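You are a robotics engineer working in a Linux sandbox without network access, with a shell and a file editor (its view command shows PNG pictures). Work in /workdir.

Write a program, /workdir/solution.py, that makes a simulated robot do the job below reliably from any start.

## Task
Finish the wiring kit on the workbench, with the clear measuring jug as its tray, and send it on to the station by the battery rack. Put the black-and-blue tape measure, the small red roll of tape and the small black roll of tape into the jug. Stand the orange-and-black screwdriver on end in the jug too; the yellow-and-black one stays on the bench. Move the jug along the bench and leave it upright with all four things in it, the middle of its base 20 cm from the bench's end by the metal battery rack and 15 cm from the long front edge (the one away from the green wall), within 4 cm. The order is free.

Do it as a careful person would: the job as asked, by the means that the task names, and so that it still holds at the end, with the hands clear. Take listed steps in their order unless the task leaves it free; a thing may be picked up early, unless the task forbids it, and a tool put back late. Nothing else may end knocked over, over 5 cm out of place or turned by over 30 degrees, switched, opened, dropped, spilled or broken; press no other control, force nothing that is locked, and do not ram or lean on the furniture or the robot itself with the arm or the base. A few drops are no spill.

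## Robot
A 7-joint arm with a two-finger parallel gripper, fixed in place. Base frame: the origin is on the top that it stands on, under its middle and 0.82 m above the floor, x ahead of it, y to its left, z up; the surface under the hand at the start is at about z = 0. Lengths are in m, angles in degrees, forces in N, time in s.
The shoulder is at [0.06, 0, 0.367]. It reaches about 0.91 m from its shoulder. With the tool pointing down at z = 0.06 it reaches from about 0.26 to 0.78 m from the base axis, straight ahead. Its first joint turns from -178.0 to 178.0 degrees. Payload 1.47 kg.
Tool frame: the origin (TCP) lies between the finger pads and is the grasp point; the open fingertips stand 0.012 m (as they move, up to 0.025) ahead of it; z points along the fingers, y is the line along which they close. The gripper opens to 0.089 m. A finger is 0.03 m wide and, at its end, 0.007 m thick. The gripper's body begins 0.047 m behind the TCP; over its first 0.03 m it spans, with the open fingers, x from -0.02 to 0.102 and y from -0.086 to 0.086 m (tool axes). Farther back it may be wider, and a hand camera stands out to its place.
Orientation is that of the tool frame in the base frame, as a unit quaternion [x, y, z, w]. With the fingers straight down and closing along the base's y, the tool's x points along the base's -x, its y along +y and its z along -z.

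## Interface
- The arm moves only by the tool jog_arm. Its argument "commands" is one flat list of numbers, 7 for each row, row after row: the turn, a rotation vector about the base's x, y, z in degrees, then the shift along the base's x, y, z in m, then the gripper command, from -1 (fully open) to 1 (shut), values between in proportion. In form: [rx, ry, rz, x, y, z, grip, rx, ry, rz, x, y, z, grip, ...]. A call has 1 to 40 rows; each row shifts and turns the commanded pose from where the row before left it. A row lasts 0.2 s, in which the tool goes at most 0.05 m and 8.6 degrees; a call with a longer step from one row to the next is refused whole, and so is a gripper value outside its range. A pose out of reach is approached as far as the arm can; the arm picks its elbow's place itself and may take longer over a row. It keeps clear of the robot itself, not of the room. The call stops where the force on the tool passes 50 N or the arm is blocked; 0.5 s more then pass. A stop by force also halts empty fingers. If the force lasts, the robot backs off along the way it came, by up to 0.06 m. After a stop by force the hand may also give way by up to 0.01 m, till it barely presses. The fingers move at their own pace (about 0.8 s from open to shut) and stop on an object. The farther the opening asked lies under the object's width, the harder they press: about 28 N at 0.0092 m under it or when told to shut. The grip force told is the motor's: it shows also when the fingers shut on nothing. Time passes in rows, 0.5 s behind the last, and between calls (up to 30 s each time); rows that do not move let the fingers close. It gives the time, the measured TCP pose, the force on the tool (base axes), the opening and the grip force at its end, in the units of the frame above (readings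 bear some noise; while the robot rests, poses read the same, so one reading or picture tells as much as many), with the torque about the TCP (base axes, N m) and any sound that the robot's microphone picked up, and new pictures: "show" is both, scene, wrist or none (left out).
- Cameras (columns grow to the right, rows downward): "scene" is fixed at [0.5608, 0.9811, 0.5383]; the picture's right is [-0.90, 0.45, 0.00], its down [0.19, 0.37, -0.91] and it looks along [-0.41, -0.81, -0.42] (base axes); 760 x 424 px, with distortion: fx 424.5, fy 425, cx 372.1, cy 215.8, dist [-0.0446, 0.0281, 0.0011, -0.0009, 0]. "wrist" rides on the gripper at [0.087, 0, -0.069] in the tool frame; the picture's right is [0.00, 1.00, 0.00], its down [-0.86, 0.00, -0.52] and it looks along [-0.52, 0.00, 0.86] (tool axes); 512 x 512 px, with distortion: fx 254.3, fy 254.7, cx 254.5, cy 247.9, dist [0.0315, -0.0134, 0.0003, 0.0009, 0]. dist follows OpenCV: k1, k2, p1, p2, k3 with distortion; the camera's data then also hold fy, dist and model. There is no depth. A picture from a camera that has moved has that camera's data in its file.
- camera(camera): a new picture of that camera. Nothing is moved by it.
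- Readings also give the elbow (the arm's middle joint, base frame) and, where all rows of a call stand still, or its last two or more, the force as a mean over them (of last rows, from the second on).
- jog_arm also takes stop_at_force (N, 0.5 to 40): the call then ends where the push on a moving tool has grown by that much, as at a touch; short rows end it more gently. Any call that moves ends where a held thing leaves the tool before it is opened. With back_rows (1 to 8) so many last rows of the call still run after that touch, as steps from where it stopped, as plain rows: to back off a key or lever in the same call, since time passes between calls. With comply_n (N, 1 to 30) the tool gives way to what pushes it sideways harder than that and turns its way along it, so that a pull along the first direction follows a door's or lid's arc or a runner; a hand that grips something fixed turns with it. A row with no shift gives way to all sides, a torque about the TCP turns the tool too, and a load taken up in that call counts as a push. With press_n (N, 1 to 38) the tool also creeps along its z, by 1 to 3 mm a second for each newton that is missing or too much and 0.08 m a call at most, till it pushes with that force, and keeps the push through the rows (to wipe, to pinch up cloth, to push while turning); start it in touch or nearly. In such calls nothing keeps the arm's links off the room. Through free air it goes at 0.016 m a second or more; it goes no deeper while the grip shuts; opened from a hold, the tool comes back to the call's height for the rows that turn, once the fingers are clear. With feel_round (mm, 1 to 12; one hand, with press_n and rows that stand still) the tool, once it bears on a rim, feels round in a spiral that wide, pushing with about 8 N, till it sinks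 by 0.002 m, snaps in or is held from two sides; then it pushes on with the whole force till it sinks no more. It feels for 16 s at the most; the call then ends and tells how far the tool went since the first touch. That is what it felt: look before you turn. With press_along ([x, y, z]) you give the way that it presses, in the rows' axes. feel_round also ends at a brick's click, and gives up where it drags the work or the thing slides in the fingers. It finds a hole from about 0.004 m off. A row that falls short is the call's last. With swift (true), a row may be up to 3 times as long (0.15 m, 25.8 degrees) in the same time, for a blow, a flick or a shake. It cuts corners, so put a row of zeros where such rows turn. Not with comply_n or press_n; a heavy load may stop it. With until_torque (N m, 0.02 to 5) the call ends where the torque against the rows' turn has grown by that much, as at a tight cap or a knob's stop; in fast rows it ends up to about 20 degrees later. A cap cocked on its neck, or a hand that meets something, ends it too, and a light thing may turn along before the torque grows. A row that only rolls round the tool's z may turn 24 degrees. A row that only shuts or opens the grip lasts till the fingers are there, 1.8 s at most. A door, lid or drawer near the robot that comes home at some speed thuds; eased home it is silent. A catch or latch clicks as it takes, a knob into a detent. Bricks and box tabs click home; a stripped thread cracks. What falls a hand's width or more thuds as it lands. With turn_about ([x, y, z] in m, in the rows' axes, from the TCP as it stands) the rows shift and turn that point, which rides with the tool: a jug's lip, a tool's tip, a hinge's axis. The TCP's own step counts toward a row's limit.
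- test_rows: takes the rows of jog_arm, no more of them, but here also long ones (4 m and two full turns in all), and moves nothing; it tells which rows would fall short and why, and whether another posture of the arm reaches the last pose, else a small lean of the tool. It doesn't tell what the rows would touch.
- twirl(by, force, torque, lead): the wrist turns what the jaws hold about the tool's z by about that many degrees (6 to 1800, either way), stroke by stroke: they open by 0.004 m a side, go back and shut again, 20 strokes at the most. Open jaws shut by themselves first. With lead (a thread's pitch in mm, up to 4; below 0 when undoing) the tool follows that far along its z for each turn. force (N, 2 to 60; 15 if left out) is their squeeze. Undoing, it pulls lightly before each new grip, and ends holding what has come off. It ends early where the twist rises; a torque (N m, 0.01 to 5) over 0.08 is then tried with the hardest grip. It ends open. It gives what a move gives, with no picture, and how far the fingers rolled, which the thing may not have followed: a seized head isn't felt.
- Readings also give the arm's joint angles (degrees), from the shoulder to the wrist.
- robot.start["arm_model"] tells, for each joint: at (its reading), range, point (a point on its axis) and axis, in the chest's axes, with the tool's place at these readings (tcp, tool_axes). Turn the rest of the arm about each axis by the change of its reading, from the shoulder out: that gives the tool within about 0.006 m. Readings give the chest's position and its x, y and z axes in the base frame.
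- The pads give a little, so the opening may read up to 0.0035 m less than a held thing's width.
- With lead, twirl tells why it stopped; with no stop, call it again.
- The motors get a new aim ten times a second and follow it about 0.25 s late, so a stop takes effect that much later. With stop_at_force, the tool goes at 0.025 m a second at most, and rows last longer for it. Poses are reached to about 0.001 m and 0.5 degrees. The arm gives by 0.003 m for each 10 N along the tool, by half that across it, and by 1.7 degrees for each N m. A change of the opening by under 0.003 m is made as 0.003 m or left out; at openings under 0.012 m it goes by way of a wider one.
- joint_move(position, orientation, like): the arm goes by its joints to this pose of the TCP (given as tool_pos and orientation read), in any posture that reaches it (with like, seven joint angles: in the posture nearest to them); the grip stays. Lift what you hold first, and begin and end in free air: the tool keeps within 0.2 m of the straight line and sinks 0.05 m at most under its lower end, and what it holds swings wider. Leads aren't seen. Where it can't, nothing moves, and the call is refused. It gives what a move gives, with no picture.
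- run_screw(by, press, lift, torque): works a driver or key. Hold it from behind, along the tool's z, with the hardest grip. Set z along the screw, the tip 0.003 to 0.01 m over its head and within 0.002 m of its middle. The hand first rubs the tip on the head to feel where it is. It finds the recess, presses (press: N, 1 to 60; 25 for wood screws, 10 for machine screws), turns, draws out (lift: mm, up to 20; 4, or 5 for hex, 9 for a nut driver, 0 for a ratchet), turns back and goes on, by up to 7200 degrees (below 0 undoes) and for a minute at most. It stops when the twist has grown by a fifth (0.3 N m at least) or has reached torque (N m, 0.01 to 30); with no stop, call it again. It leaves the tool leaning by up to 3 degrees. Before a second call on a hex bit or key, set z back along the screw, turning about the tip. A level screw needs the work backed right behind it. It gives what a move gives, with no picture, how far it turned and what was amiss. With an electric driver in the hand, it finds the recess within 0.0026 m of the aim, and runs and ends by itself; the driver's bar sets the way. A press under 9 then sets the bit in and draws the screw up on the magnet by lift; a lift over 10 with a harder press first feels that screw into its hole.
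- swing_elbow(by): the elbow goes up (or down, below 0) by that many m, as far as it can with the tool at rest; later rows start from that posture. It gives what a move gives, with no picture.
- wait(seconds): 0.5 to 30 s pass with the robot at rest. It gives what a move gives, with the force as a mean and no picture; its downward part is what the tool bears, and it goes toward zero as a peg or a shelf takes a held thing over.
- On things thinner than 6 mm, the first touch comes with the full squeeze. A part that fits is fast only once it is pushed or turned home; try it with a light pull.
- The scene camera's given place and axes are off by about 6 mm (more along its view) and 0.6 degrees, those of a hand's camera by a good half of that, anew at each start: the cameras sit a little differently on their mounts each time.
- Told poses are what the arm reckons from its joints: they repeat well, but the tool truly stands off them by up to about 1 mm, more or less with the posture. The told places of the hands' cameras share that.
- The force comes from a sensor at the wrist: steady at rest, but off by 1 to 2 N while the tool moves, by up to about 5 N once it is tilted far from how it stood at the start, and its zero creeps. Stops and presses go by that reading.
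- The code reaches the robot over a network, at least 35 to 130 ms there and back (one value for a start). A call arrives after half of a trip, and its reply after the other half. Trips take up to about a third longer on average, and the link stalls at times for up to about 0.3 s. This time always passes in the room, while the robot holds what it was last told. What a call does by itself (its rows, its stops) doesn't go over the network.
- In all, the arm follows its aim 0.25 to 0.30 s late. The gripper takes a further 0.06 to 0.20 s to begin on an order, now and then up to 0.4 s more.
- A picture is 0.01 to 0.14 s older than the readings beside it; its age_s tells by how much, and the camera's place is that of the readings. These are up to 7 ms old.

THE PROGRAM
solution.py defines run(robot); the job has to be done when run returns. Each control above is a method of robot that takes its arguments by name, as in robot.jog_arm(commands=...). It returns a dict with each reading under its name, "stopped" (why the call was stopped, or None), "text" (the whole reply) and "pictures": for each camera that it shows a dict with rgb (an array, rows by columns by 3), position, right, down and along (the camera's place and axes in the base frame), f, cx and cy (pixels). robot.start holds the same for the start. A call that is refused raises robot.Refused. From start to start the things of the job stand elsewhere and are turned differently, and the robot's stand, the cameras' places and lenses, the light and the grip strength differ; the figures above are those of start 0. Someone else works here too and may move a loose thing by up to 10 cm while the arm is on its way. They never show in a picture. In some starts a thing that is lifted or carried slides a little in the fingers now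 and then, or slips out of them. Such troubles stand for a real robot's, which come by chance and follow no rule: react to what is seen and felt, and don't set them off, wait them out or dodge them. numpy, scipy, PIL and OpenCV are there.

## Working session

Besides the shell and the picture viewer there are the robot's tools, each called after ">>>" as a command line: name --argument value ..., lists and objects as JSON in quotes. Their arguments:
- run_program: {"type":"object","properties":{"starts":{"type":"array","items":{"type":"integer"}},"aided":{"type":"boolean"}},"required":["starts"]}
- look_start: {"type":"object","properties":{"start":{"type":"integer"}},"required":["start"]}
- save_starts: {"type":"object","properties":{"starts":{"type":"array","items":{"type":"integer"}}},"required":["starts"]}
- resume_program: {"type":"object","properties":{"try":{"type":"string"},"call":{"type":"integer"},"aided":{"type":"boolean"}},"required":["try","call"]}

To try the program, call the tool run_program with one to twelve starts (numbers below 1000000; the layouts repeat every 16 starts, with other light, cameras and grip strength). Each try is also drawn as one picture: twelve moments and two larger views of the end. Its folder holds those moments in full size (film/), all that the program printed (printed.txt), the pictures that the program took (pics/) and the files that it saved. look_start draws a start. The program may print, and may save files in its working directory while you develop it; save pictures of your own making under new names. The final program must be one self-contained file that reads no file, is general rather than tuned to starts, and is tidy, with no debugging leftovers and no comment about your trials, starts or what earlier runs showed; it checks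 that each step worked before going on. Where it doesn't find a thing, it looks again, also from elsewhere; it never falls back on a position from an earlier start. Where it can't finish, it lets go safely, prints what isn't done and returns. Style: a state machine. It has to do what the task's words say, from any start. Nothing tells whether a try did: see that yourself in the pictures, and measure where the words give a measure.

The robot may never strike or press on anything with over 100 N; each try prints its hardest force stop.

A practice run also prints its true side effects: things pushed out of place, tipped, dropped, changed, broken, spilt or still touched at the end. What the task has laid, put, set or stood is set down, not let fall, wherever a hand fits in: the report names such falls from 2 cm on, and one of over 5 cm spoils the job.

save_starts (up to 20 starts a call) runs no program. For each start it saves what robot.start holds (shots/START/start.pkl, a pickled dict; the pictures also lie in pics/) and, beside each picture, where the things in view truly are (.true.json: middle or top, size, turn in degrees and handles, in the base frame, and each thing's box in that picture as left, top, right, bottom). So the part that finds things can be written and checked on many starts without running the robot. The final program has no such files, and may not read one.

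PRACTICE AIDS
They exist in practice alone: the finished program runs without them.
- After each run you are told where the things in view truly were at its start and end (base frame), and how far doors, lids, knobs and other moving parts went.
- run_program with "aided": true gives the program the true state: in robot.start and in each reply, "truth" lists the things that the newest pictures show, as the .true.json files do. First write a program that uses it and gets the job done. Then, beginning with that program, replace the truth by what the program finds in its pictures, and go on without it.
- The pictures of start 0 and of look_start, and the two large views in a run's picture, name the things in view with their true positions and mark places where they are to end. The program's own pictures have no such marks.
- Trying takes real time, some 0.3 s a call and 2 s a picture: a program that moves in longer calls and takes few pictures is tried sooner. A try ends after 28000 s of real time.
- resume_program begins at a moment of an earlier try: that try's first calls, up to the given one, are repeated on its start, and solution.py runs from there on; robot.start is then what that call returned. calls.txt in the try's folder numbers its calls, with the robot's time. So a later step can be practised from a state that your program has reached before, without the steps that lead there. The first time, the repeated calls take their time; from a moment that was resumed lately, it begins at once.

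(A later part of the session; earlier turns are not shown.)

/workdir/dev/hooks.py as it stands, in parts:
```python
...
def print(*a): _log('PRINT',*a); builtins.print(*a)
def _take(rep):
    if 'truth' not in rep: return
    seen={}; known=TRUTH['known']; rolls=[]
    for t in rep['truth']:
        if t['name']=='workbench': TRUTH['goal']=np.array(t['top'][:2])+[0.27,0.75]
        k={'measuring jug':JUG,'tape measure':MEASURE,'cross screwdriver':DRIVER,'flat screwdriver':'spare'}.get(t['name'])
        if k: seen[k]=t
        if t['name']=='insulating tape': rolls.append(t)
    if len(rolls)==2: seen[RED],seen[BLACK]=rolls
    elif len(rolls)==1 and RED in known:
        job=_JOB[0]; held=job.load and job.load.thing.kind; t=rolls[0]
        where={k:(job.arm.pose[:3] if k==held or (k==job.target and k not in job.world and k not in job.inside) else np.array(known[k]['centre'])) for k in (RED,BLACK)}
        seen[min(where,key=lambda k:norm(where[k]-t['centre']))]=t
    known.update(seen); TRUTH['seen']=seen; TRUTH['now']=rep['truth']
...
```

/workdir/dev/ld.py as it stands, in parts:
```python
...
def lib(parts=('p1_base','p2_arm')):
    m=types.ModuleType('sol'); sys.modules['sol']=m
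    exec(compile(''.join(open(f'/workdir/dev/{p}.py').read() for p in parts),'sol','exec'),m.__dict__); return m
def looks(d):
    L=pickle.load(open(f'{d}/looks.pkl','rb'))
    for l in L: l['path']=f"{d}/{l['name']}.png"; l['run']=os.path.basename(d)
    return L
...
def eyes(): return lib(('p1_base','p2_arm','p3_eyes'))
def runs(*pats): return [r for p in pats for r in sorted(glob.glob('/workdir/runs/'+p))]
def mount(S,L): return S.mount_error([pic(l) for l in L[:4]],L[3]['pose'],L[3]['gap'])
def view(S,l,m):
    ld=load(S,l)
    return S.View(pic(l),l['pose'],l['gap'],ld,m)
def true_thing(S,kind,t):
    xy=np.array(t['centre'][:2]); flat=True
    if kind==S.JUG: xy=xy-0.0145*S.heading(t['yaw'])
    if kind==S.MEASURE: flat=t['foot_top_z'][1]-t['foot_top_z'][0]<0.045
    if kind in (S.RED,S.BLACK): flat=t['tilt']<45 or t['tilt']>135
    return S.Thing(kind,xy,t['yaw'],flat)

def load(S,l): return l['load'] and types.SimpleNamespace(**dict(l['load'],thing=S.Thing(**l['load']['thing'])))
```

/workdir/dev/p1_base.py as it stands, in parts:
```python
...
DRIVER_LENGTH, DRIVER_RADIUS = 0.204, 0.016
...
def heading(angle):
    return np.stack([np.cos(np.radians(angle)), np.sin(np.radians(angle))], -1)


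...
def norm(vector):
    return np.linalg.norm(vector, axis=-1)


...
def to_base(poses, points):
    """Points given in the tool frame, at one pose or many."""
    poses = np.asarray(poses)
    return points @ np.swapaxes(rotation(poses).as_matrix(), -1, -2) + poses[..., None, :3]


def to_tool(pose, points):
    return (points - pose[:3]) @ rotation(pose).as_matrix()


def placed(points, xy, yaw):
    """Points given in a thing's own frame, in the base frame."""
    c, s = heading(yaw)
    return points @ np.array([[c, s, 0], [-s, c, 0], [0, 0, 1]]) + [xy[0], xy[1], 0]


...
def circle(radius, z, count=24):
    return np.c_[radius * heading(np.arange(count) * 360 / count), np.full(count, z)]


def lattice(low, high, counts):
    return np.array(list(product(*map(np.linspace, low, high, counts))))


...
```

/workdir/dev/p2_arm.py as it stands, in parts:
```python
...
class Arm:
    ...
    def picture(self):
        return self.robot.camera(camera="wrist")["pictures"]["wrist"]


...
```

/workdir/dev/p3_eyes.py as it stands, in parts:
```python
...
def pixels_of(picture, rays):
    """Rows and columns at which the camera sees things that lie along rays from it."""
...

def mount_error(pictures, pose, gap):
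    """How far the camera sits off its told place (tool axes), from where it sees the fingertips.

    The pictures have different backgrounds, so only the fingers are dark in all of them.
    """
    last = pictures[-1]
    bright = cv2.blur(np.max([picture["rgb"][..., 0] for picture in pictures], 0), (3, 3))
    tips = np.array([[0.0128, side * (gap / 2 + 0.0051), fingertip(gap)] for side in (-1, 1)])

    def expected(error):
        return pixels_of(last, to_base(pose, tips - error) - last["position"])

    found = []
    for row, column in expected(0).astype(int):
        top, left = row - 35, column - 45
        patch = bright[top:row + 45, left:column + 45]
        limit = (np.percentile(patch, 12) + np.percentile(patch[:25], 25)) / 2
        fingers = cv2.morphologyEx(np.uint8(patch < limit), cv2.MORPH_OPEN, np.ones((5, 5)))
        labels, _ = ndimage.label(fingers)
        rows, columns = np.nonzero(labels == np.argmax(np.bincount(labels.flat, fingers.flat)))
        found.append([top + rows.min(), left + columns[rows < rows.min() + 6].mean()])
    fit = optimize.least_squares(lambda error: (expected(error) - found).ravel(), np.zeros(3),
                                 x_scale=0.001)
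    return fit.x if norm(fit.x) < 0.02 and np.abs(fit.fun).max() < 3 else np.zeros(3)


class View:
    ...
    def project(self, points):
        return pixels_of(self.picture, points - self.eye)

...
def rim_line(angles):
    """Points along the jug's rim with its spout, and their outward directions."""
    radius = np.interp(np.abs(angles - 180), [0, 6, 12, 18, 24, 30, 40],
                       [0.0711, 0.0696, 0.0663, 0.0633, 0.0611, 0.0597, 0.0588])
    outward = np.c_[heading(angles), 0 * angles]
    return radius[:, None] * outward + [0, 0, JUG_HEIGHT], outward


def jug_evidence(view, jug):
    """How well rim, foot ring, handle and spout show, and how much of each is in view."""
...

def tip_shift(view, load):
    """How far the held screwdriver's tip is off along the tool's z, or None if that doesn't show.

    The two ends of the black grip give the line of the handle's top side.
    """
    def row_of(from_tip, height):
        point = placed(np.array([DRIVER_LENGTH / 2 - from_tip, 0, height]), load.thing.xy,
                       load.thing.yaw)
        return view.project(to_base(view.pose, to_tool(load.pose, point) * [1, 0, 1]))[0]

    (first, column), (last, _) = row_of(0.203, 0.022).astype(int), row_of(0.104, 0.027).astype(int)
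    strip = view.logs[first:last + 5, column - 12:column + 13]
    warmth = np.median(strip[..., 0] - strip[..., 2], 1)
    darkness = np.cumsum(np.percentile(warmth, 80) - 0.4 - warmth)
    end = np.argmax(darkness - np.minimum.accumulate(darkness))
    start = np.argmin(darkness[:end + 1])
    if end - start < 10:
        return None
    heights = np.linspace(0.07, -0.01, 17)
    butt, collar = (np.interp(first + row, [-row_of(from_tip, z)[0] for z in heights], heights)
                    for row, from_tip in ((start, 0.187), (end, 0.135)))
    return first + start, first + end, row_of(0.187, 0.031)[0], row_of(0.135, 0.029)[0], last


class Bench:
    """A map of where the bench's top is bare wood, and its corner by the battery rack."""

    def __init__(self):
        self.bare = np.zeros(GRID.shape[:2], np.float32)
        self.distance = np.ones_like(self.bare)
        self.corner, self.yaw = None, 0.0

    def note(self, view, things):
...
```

View /workdir/v/a.png

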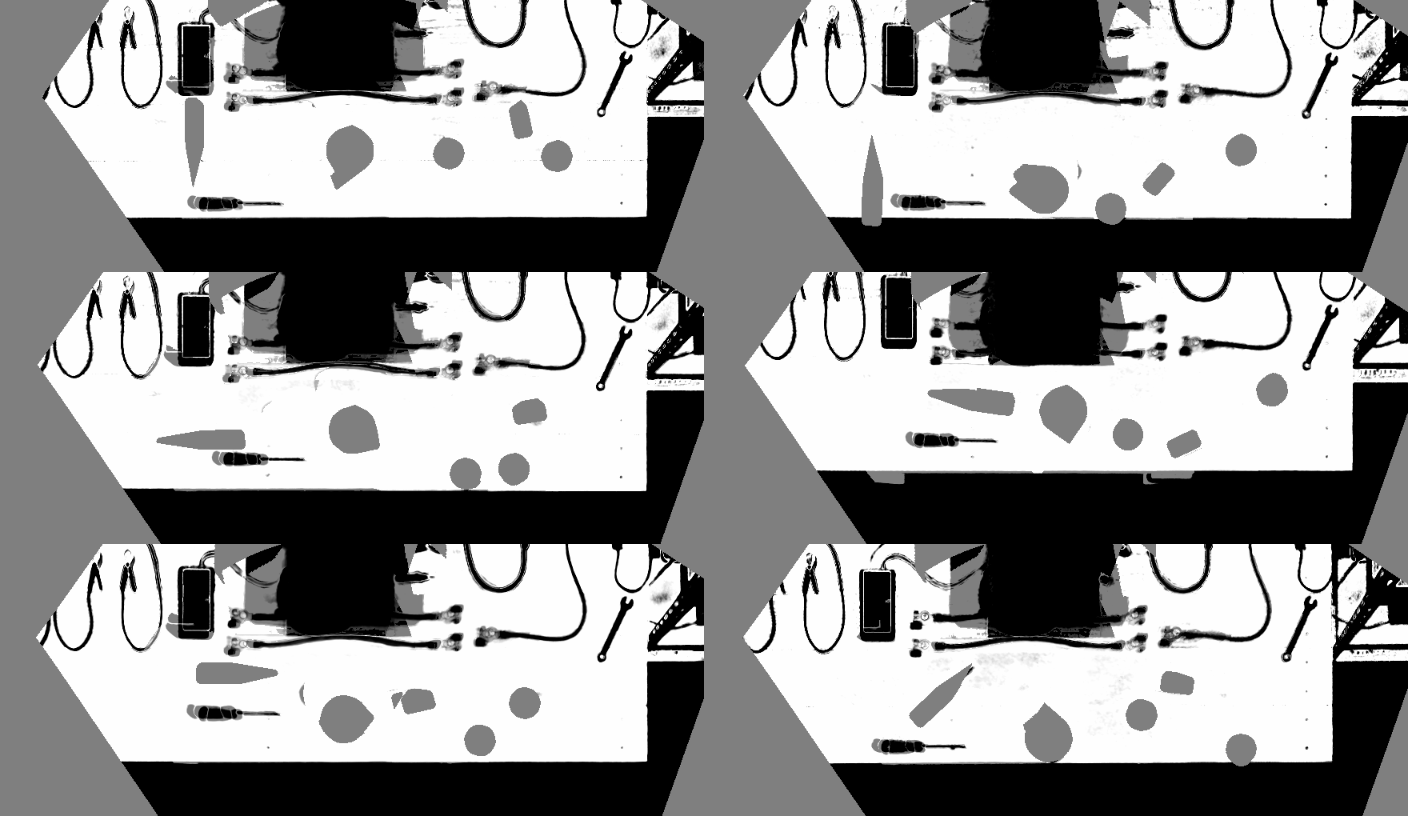

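```bash
cd /workdir; cat > /tmp/t.py <<'EOF'
import sys,json; sys.path.insert(0,'/workdir/dev')
from ld import *
S=eyes(); ims=[]
for s in range(100,124):
    st=pickle.load(open(f'/workdir/shots/{s}/start.pkl','rb')); p=st['pictures']['scene']
    T=json.load(open(f'/workdir/shots/{s}/pics/000_scene.true.json')); T=T if isinstance(T,list) else T.get('things',T)
    w=[t for t in T if t['name']=='workbench'][0]; g=np.array(w['top'][:2])+[.27,.75]
    im=p['rgb'][:,:,::-1].copy()
    px=S.pixels_of(p,np.r_[g,0]+np.vstack([S.circle(.05,0),S.circle(.06,.145)])-p['position'])
    cv2.polylines(im,[cv2.convexHull(np.int32(px[:,::-1]))],True,(0,255,0),3); im=cv2.resize(im,(266,148),interpolation=cv2.INTER_AREA); cv2.putText(im,str(s),(3,14),0,0.5,(255,255,255)); ims.append(im)
cv2.imwrite('/workdir/v/a.png',np.vstack([np.hstack(ims[i:i+6]) for i in range(0,24,6)]))
EOF
python /tmp/t.py; ls runs/008_start22/film | head -20; grep -h -i "moved\|isn't where" runs/00[78]*/printed.txt | sort | uniq -c
```

```text
00_0s.png
01_21s.png
02_33s.png
03_55s.png
04_71s.png
05_82s.png
06_100s.png
07_115s.png
08_141s.png
09_170s.png
10_196s.png
11_230s.pngTraceback (most recent call last):
  File "/tmp/t.py", line 7, in <module>
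    w=[t for t in T if t['name']=='workbench'][0]; g=np.array(w['top'][:2])+[.27,.75]
      ~~~~~~~~~~~~~~~~~~~~~~~~~~~~~~~~~~~~~~~~^^^
IndexError: list index out of range
```

View /workdir/v/a.png

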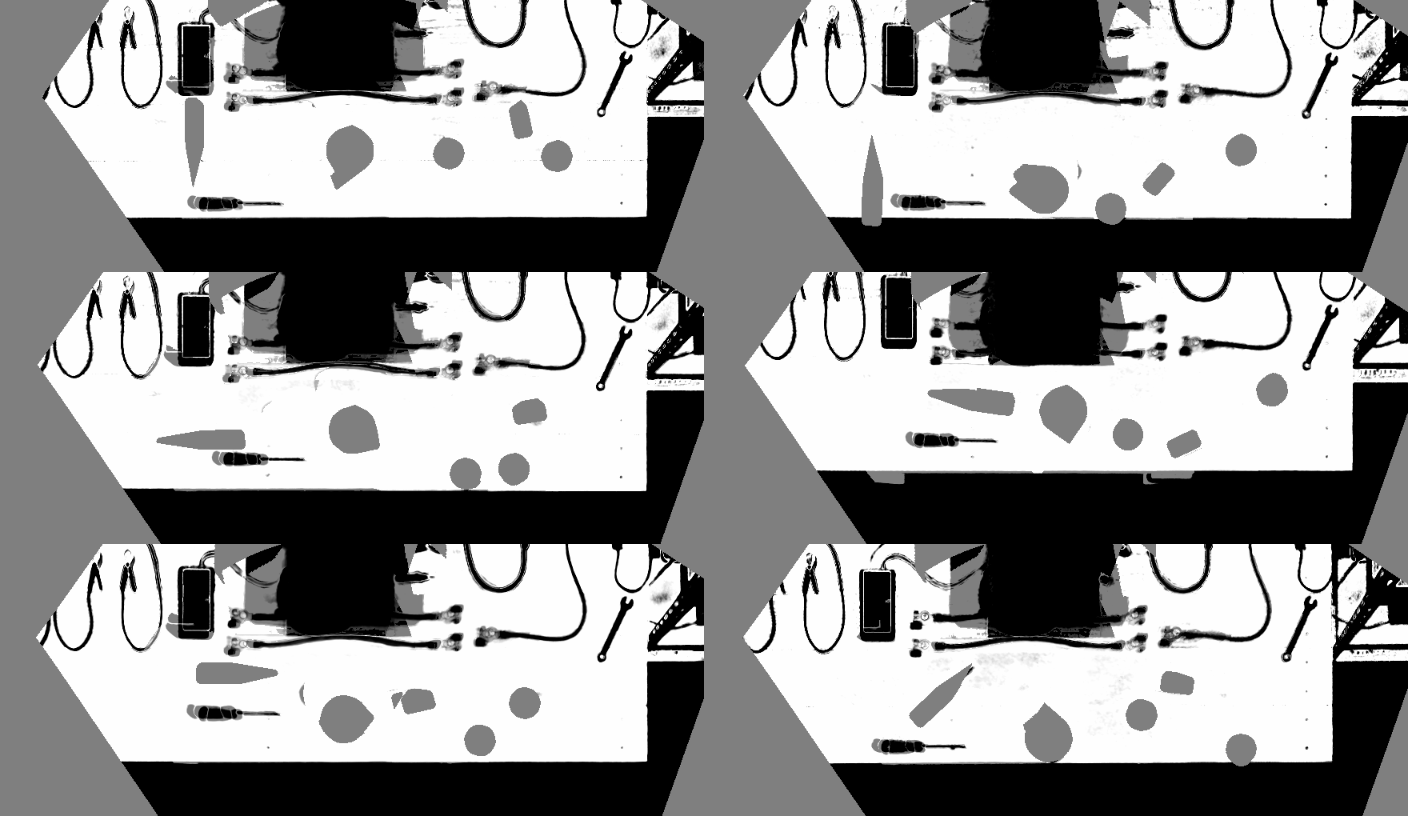

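```bash
cd /workdir; sed -i "s/    w=\[t for t in T if t\['name'\]=='workbench'\]\[0\]; g=.*/    w=[t for t in T if t['name']=='workbench']; g=np.array(w[0]['top'][:2])+[.27,.75] if w else np.array([.27,.62])/" /tmp/t.py; python /tmp/t.py
```

```text
(no output)
```

View /workdir/v/a.png

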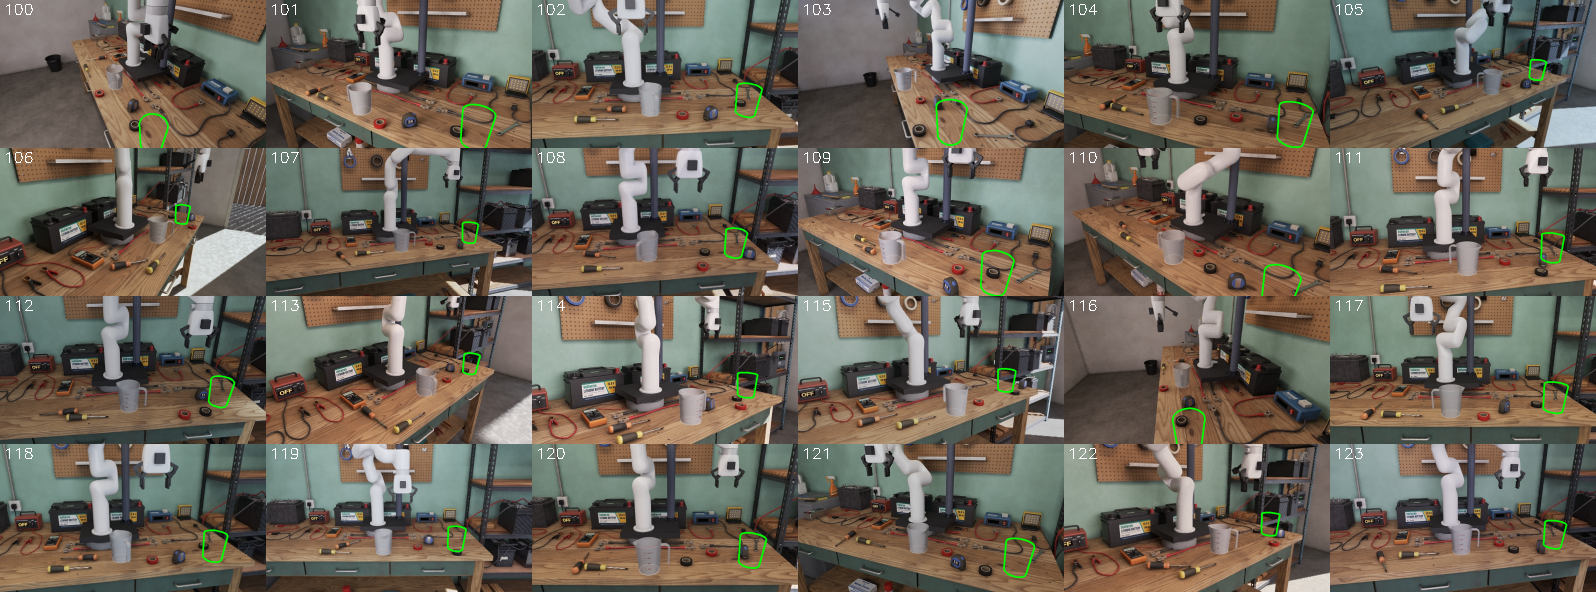

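```bash
cd /workdir; cat > /tmp/t.py <<'EOF'
import sys; sys.path.insert(0,'/workdir/dev')
from ld import *
S=eyes(); ims=[]
for d in runs('007_start1','008_start1*','008_start2[0134]'):
    L=looks(d); m=mount(S,L)
    for l in L:
        if 'stand' in l['name'] and l['pose'][4]>45:
            v=view(S,l,m); j=true_thing(S,S.JUG,l['known'][S.JUG])
            im=np.uint8(255*(v.picture['rgb'][:,:,::-1]/255)**0.7).copy()
            im[(v.clear<0.5)&(np.indices((512,512)).sum(0)%8==0)]=(0,0,255)
            for p in v.project(S.placed(S.rim_line(np.arange(0,360,12.))[0],j.xy,j.yaw)): cv2.circle(im,(int(p[1]),int(p[0])),1,(0,255,0),-1)
            ims.append(im[180:480,56:456])
cv2.imwrite('/workdir/v/a.png',np.vstack([np.hstack(ims[i:i+4]) for i in range(0,len(ims),4)]))
EOF
python /tmp/t.py
```

```text
(no output)
```

View /workdir/v/a.png

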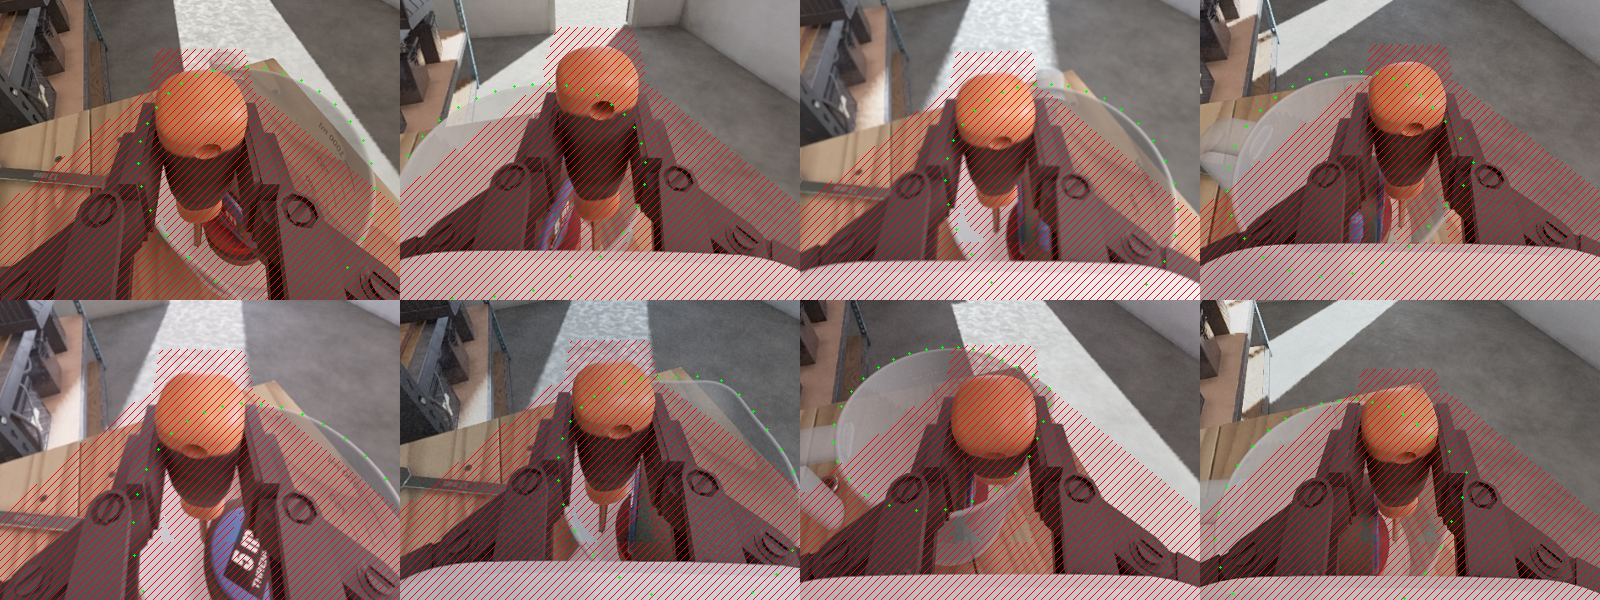

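```bash
cd /workdir; cat > dev/t_moves.py <<'EOF'
import sys; sys.path.insert(0,'/workdir/dev')
from ld import *
for d in runs(*sys.argv[1:]):
    L=looks(d); out=[]
    for a,b in zip(L,L[1:]):
        for k in b['seen']:
            if k in a['known'] and k not in b['inside'] and not any(l['load'] and l['load']['thing']['kind']==k for l in (a,b)):
                e=np.linalg.norm(np.array(a['known'][k]['centre'])-b['seen'][k]['centre'])
                if e>0.008 and not(k=='jug' and 'check_jug' in b['name'] and e>0.15): out.append(f"{k[:5]} {e*1000:.0f}mm {b['seen'][k]['yaw']-a['known'][k]['yaw']:.0f}deg {a['name'][:13]}>{b['name'][:13]} z{b['pose'][2]:.2f}")
    print(d[-8:],' | '.join(out))
EOF
python dev/t_moves.py 007_start1 '008_*'; cat runs/008*/printed.txt | grep -v Done
```

```text
7_start1 
_start16 screw 12mm -1deg L28_reach_scr>L29_recover_s z0.34
_start18 
_start19 
_start20 tape  40mm 22deg L18_reach_tap>L19_recover_t z0.34 | screw 463mm 132deg L32_reach_scr>L33_recover_s z0.34
_start21 
_start22 tape  24mm -26deg L18_reach_tap>L19_recover_t z0.34 | jug 50mm 9deg L33_stand_scr>L34_stand_scr z0.18 | jug 53mm -2deg L39_reach_jug>L40_check_jug z0.30
_start23 jug 28mm 2deg L29_stand_scr>L30_stand_scr z0.17 | jug 31mm -1deg L35_reach_jug>L36_check_jug z0.30
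_start24 
Setback: the arm was stopped: stopped in row 5: the held thing left the tool; the commanded pose is now the measured one
Setback: the fingers met something on the way to the screwdriver
Setback: the fingers met something on the way to the screwdriver
Setback: the fingers met something on the way to the screwdriver
Setback: the fingers met something on the way to the screwdriver
Setback: the arm was stopped: stopped in row 5: the held thing left the tool; the commanded pose is now the measured one
Setback: the arm was stopped: stopped in row 23: the held thing left the tool; the commanded pose is now the measured one
Setback: the arm was stopped: stopped in row 5: the held thing left the tool; the commanded pose is now the measured one
Setback: the fingers met something on the way to the screwdriver
```

```bash
cd /workdir; sed -n '/> stand/,$p' runs/008_start22/log.txt | head -24 | cut -c1-220; grep -n . runs/008_start22/calls.txt | tail -62 | head -36 | cut -c1-200
```

```text
> stand screwdriver t148.0 [0.215, -0.062, 0.036] [81.0, -20.0, 12.0] gap 0.0318 Fz 0.8 J [-18, 14, 4, 168, -72, 23, -25] elb 0.64
  plan carry the screwdriver #0 of 3 cost 2.20 legs 4 [0.17, 0.429, 0.15, 75.585, -20.107, 0.0] 
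  look L33_stand_screwdriver 0.0s jug(0.220 0.623 94 s0.00 e0)
  plan stand the screwdriver in the jug #0 of 59 cost 0.77 legs 3 [0.243, 0.603, 0.181, 75.585, 70.888, -3.874] 
  feel left 0.1093 stopped in row 16: the force on the tool changed by as much as was asked; the commanded pose now lies on the row's line, as far along as the tool got
  plan stand the screwdriver in the jug #0 of 59 cost 1.18 legs 3 [0.184, 0.603, 0.182, 75.585, 68.897, 3.874] 
  feel left 0.0481 stopped in row 29: the force on the tool changed by as much as was asked; the commanded pose now lies on the row's line, as far along as the tool got
  plan stand the screwdriver in the jug #0 of 59 cost 1.32 legs 3 [0.235, 0.623, 0.18, 75.585, 73.336, -2.035] 
  feel left 0.1139 stopped in row 16: the force on the tool changed by as much as was asked; the commanded pose now lies on the row's line, as far along as the tool got
  plan stand the screwdriver in the jug #0 of 59 cost 1.48 legs 3 [0.193, 0.582, 0.183, 75.585, 66.449, 2.035] 
  feel left 0.0093 stopped in row 36: the force on the tool changed by as much as was asked; the commanded pose now lies on the row's line, as far along as the tool got
  look L34_stand_screwdriver 0.0s jug(0.244 0.668 103 s0.00 e0)
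> let_go screwdriver t195.7 [0.193, 0.583, 0.182] [76.0, 67.0, 2.0] gap 0.0318 Fz -0.1 J [76, 43, 2, 133, 1, -62, 1] elb 0.54
> check_jug screwdriver t199.7 [0.178, 0.52, 0.33] [76.0, 67.0, 2.0] gap 0.0539 Fz -0.6 J [74, 6, 4, 153, 2, -46, 1] elb 0.65
  look L35_check_jug_screwdriver 0.0s jug(0.244 0.668 103 s0.00 e0)
  look L36_check_jug_screwdriver 0.0s jug(0.244 0.668 103 s0.00 e0)
> choose screwdriver t203.3 [0.227, 0.604, 0.36] [75.0, 15.0, 0.0] gap 0.0539 Fz 0.3 J [74, 18, 1, 92, 0, 54, 0] elb 0.63
> reach jug t203.3 [0.227, 0.604, 0.36] [75.0, 15.0, 0.0] gap 0.0539 Fz 0.3 J [74, 18, 1, 92, 0, 54, 0] elb 0.63
  look L37_reach_jug 0.0s jug(0.244 0.668 103 s0.00 e0) scr(0.100 0.465 0 up s0.00 e90)
  plan take the jug #0 of 48 cost 0.31 legs 4 [0.19, 0.645, 0.136, 113.0, 0.0, -3.5] 0.028
  look L38_reach_jug 0.0s jug(0.244 0.668 103 s0.00 e0) scr(0.100 0.465 0 up s0.00 e90)
  feel left 0.0004 None
  look L39_reach_jug 0.0s jug(0.244 0.668 103 s0.00 e0) scr(0.100 0.465 0 up s0.00 e90)
> grip jug t213.1 [0.191, 0.645, 0.136] [113.0, 0.0, -4.0] gap 0.028 Fz 0.6 J [75, 48, 6, 79, -9, 51, -28] elb 0.52
102:102 135.7 s test_rows
103:103 141.2 s jog_arm
104:104 142.6 s jog_arm
105:105 142.7 s camera
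106:106 146.7 s jog_arm
107:107 146.8 s camera
108:108 148.0 s jog_arm
109:109 148.0 s test_rows
110:110 152.0 s jog_arm
111:111 153.4 s jog_arm
112:112 155.1 s joint_move
113:113 155.2 s camera
114:114 157.8 s joint_move
115:115 158.0 s test_rows
116:116 159.9 s jog_arm
117:117 161.1 s wait
118:118 165.0 s jog_arm
119:119 167.1 s jog_arm
120:120 167.3 s test_rows
121:121 168.4 s jog_arm
122:122 169.6 s wait
123:123 175.9 s jog_arm
124:124 177.9 s jog_arm
125:125 178.0 s test_rows
126:126 179.2 s jog_arm
127:127 180.3 s wait
128:128 184.0 s jog_arm
129:129 185.4 s jog_arm
130:130 185.5 s test_rows
131:131 186.7 s jog_arm
132:132 187.9 s wait
133:133 195.7 s jog_arm
134:134 195.7 s camera
135:135 196.9 s jog_arm
136:136 199.7 s jog_arm
137:137 202.3 s joint_move
```

```bash
cd /workdir; python -c "
import cv2,numpy as np,glob
f=sorted(glob.glob('runs/008_start22/film/*'))[8:11]+sorted(glob.glob('runs/008_start22/L3[345]*'))
ims=[cv2.imread(x) for x in f]; print([i.shape for i in ims],f)
cv2.imwrite('v/a.png',np.vstack([np.hstack([cv2.resize(i,(512,int(512*i.shape[0]/i.shape[1]))) for i in ims[:3]]),np.hstack(ims[3:])]))"
```

```text
[(400, 640, 3), (400, 640, 3), (400, 640, 3), (512, 512, 3), (512, 512, 3), (512, 512, 3)] ['runs/008_start22/film/08_141s.png', 'runs/008_start22/film/09_170s.png', 'runs/008_start22/film/10_196s.png', 'runs/008_start22/L33_stand_screwdriver.png', 'runs/008_start22/L34_stand_screwdriver.png', 'runs/008_start22/L35_check_jug_screwdriver.png']
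```

View /workdir/v/a.png

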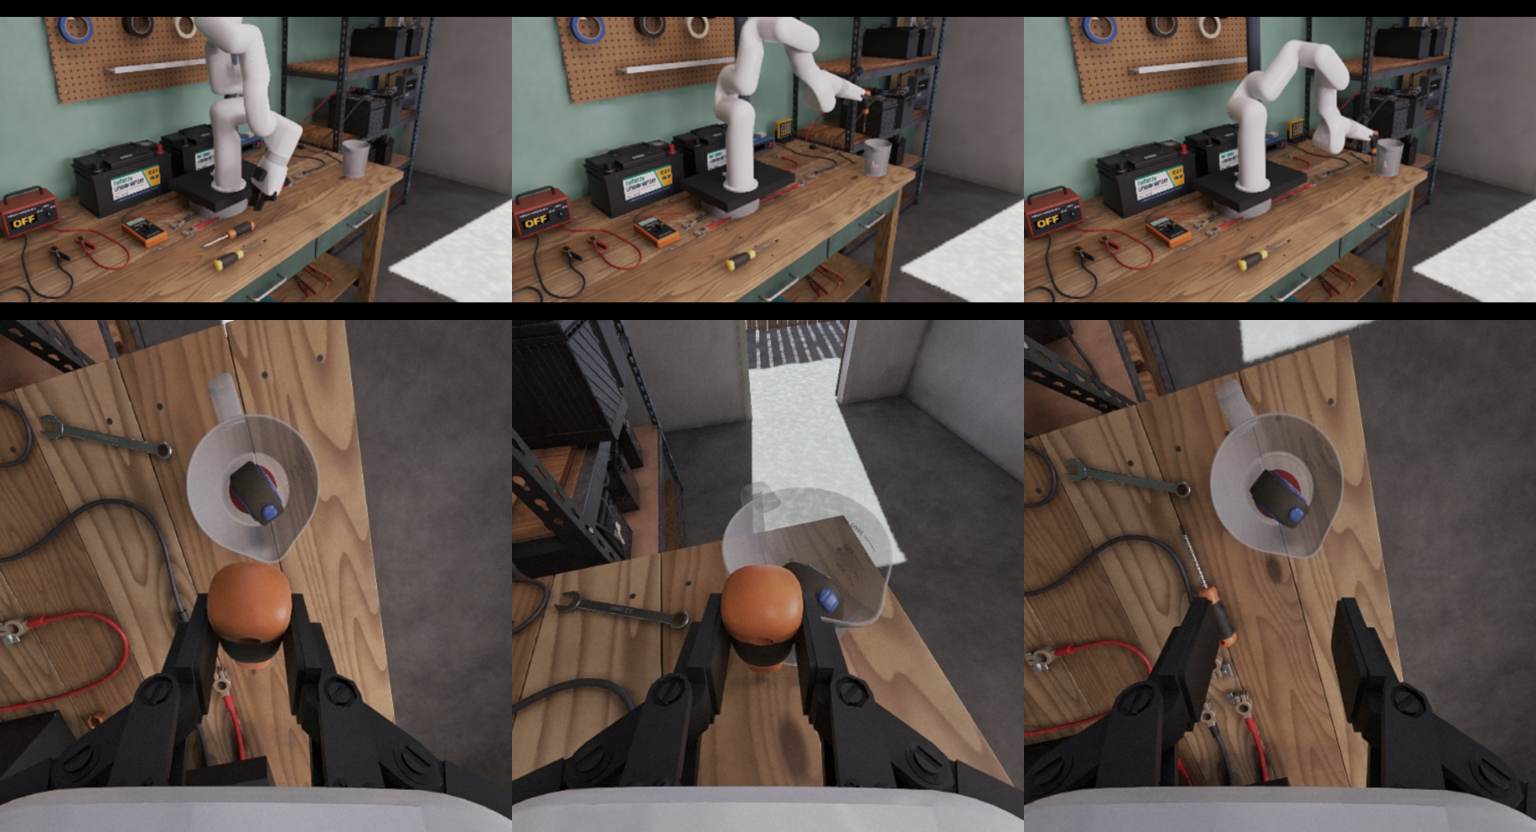

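```bash
cd /workdir; python - <<'EOF'
p='dev/p3_eyes.py'; s=open(p).read()
old=s[s.index("def tip_shift(view, load):"):s.index("class Bench:")]
s=s.replace(old,'''def rim_shows(view, jug):
    """Whether the stretch of the rim that is in view beside the hand lies where it should."""
    steps = lattice((-0.006, -0.006), (0.006, 0.006), (7, 7))
    evidence = [jug_evidence(view, replace(jug, xy=jug.xy + step))[:, 0] for step in steps]
    return max(shown / max(in_view, 0.2) for shown, in_view in evidence)


def tip_offset(view, load):
    """How far the held screwdriver's tip seems off along the tool's z; NaN if that doesn't show.

    The two ends of the black grip give the line of the handle's top side.
    """
    def pixel_at(from_tip, height, offset=0.0):
        own = np.array([DRIVER_LENGTH / 2 - from_tip, 0, height])
        held = to_tool(load.pose, placed(own, load.thing.xy, load.thing.yaw))
        return view.project(to_base(view.pose, np.array([held[0], 0, held[2] + offset])))[0]

    (first, column), (last, _) = (pixel_at(*at).astype(int) for at in ((0.203, 0.02), (0.104, 0.027)))
    strip = view.logs[first:last + 5, column - 12:column + 13]
    warmth = np.median(strip[..., 0] - strip[..., 2], 1)
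    darkness = np.cumsum(np.percentile(warmth, 80) - 0.4 - warmth)
    end = np.argmax(darkness - np.minimum.accumulate(darkness))
    start = np.argmin(darkness[:end + 1])
    if end - start < 10 or end > len(warmth) - 4:
        return np.nan
    offsets = np.linspace(0.03, -0.03, 13)
    butt, collar = (np.interp(first + row, [pixel_at(*at, offset)[0] for offset in offsets], offsets)
                    for row, at in ((start, (0.187, 0.0328)), (end, (0.135, 0.028))))
    return collar + (collar - butt) * 0.135 / (0.187 - 0.135)


''')
open(p,'w').write(s)
EOF
cat > /tmp/t.py <<'EOF'
import sys,time; sys.path.insert(0,'/workdir/dev')
from ld import *
from dataclasses import replace
S=eyes(); rng=np.random.default_rng(1)
for d in runs('007_start1','008_*'):
    L=looks(d); m=mount(S,L)
    for l in L:
        if 'stand' in l['name']:
            v=view(S,l,m); j=true_thing(S,S.JUG,l['known'][S.JUG]); ld=load(S,l); t=l['seen'].get(S.DRIVER); e=''
            if t:
                c=np.array(t['centre']); h=np.array(t['handles'][0]); tip=c-(h-c)/S.norm(h-c)*0.102; e=np.round(1000*(S.to_tool(l['pose'],tip)-ld.points[-1]))
            print(d[-2:],l['name'][:9],'off %.0f'%(1000*S.tip_offset(v,ld)),'true',e,*(['rim %.2f'%S.rim_shows(v,j),np.round(sorted([S.rim_shows(v,replace(j,xy=j.xy+rng.uniform(.025,.08)*S.heading(rng.uniform(0,360)))) for _ in range(8)]),2)] if l['pose'][4]>45 else []))
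EOF
python /tmp/t.py
```

```text
t1 L29_stand off 2 true [-0.  0.  0.]
t1 L30_stand off -1 true [-1.  1. -4.] rim 0.52 [0.1  0.11 0.12 0.12 0.19 0.22 0.27 0.35]
16 L45_stand off -3 true [-0. -1. -0.]
16 L46_stand off -3 true [-1. -0. -1.] rim 0.32 [0.01 0.02 0.09 0.09 0.13 0.14 0.18 0.2 ]
18 L29_stand off 1 true [-0.  2. -2.]
18 L30_stand off nan true [-1.  3. -1.] rim 0.84 [0.04 0.06 0.07 0.07 0.16 0.18 0.18 0.27]
19 L29_stand off 3 true [ 0.  3. -1.]
19 L30_stand off 0 true [ 2. -1. -2.] rim 0.61 [0.   0.   0.01 0.01 0.02 0.12 0.13 0.19]
20 L37_stand off 1 true [-0.  1.  0.]
20 L38_stand off -1 true [-1.  0. -3.] rim 0.99 [0.   0.   0.07 0.07 0.12 0.14 0.14 0.19]
21 L29_stand off 3 true [-1. -2.  1.]
21 L30_stand off 1 true [-1.  1. -3.] rim 0.98 [0.08 0.1  0.1  0.1  0.13 0.18 0.19 0.23]
22 L33_stand off 25 true [ 6. -2. 13.]
22 L34_stand off 24 true [ 1. -1. 10.] rim 0.42 [0.03 0.05 0.07 0.09 0.11 0.15 0.2  0.22]
23 L29_stand off 23 true [19.  2. 53.]
23 L30_stand off nan true [ 9. -1. 34.] rim 0.68 [0.07 0.1  0.1  0.11 0.11 0.12 0.13 0.17]
24 L32_stand off 1 true [-0. -3. -1.]
24 L33_stand off 1 true [-0. -2. -2.] rim 0.81 [0.02 0.03 0.12 0.12 0.17 0.17 0.18 0.28]
```

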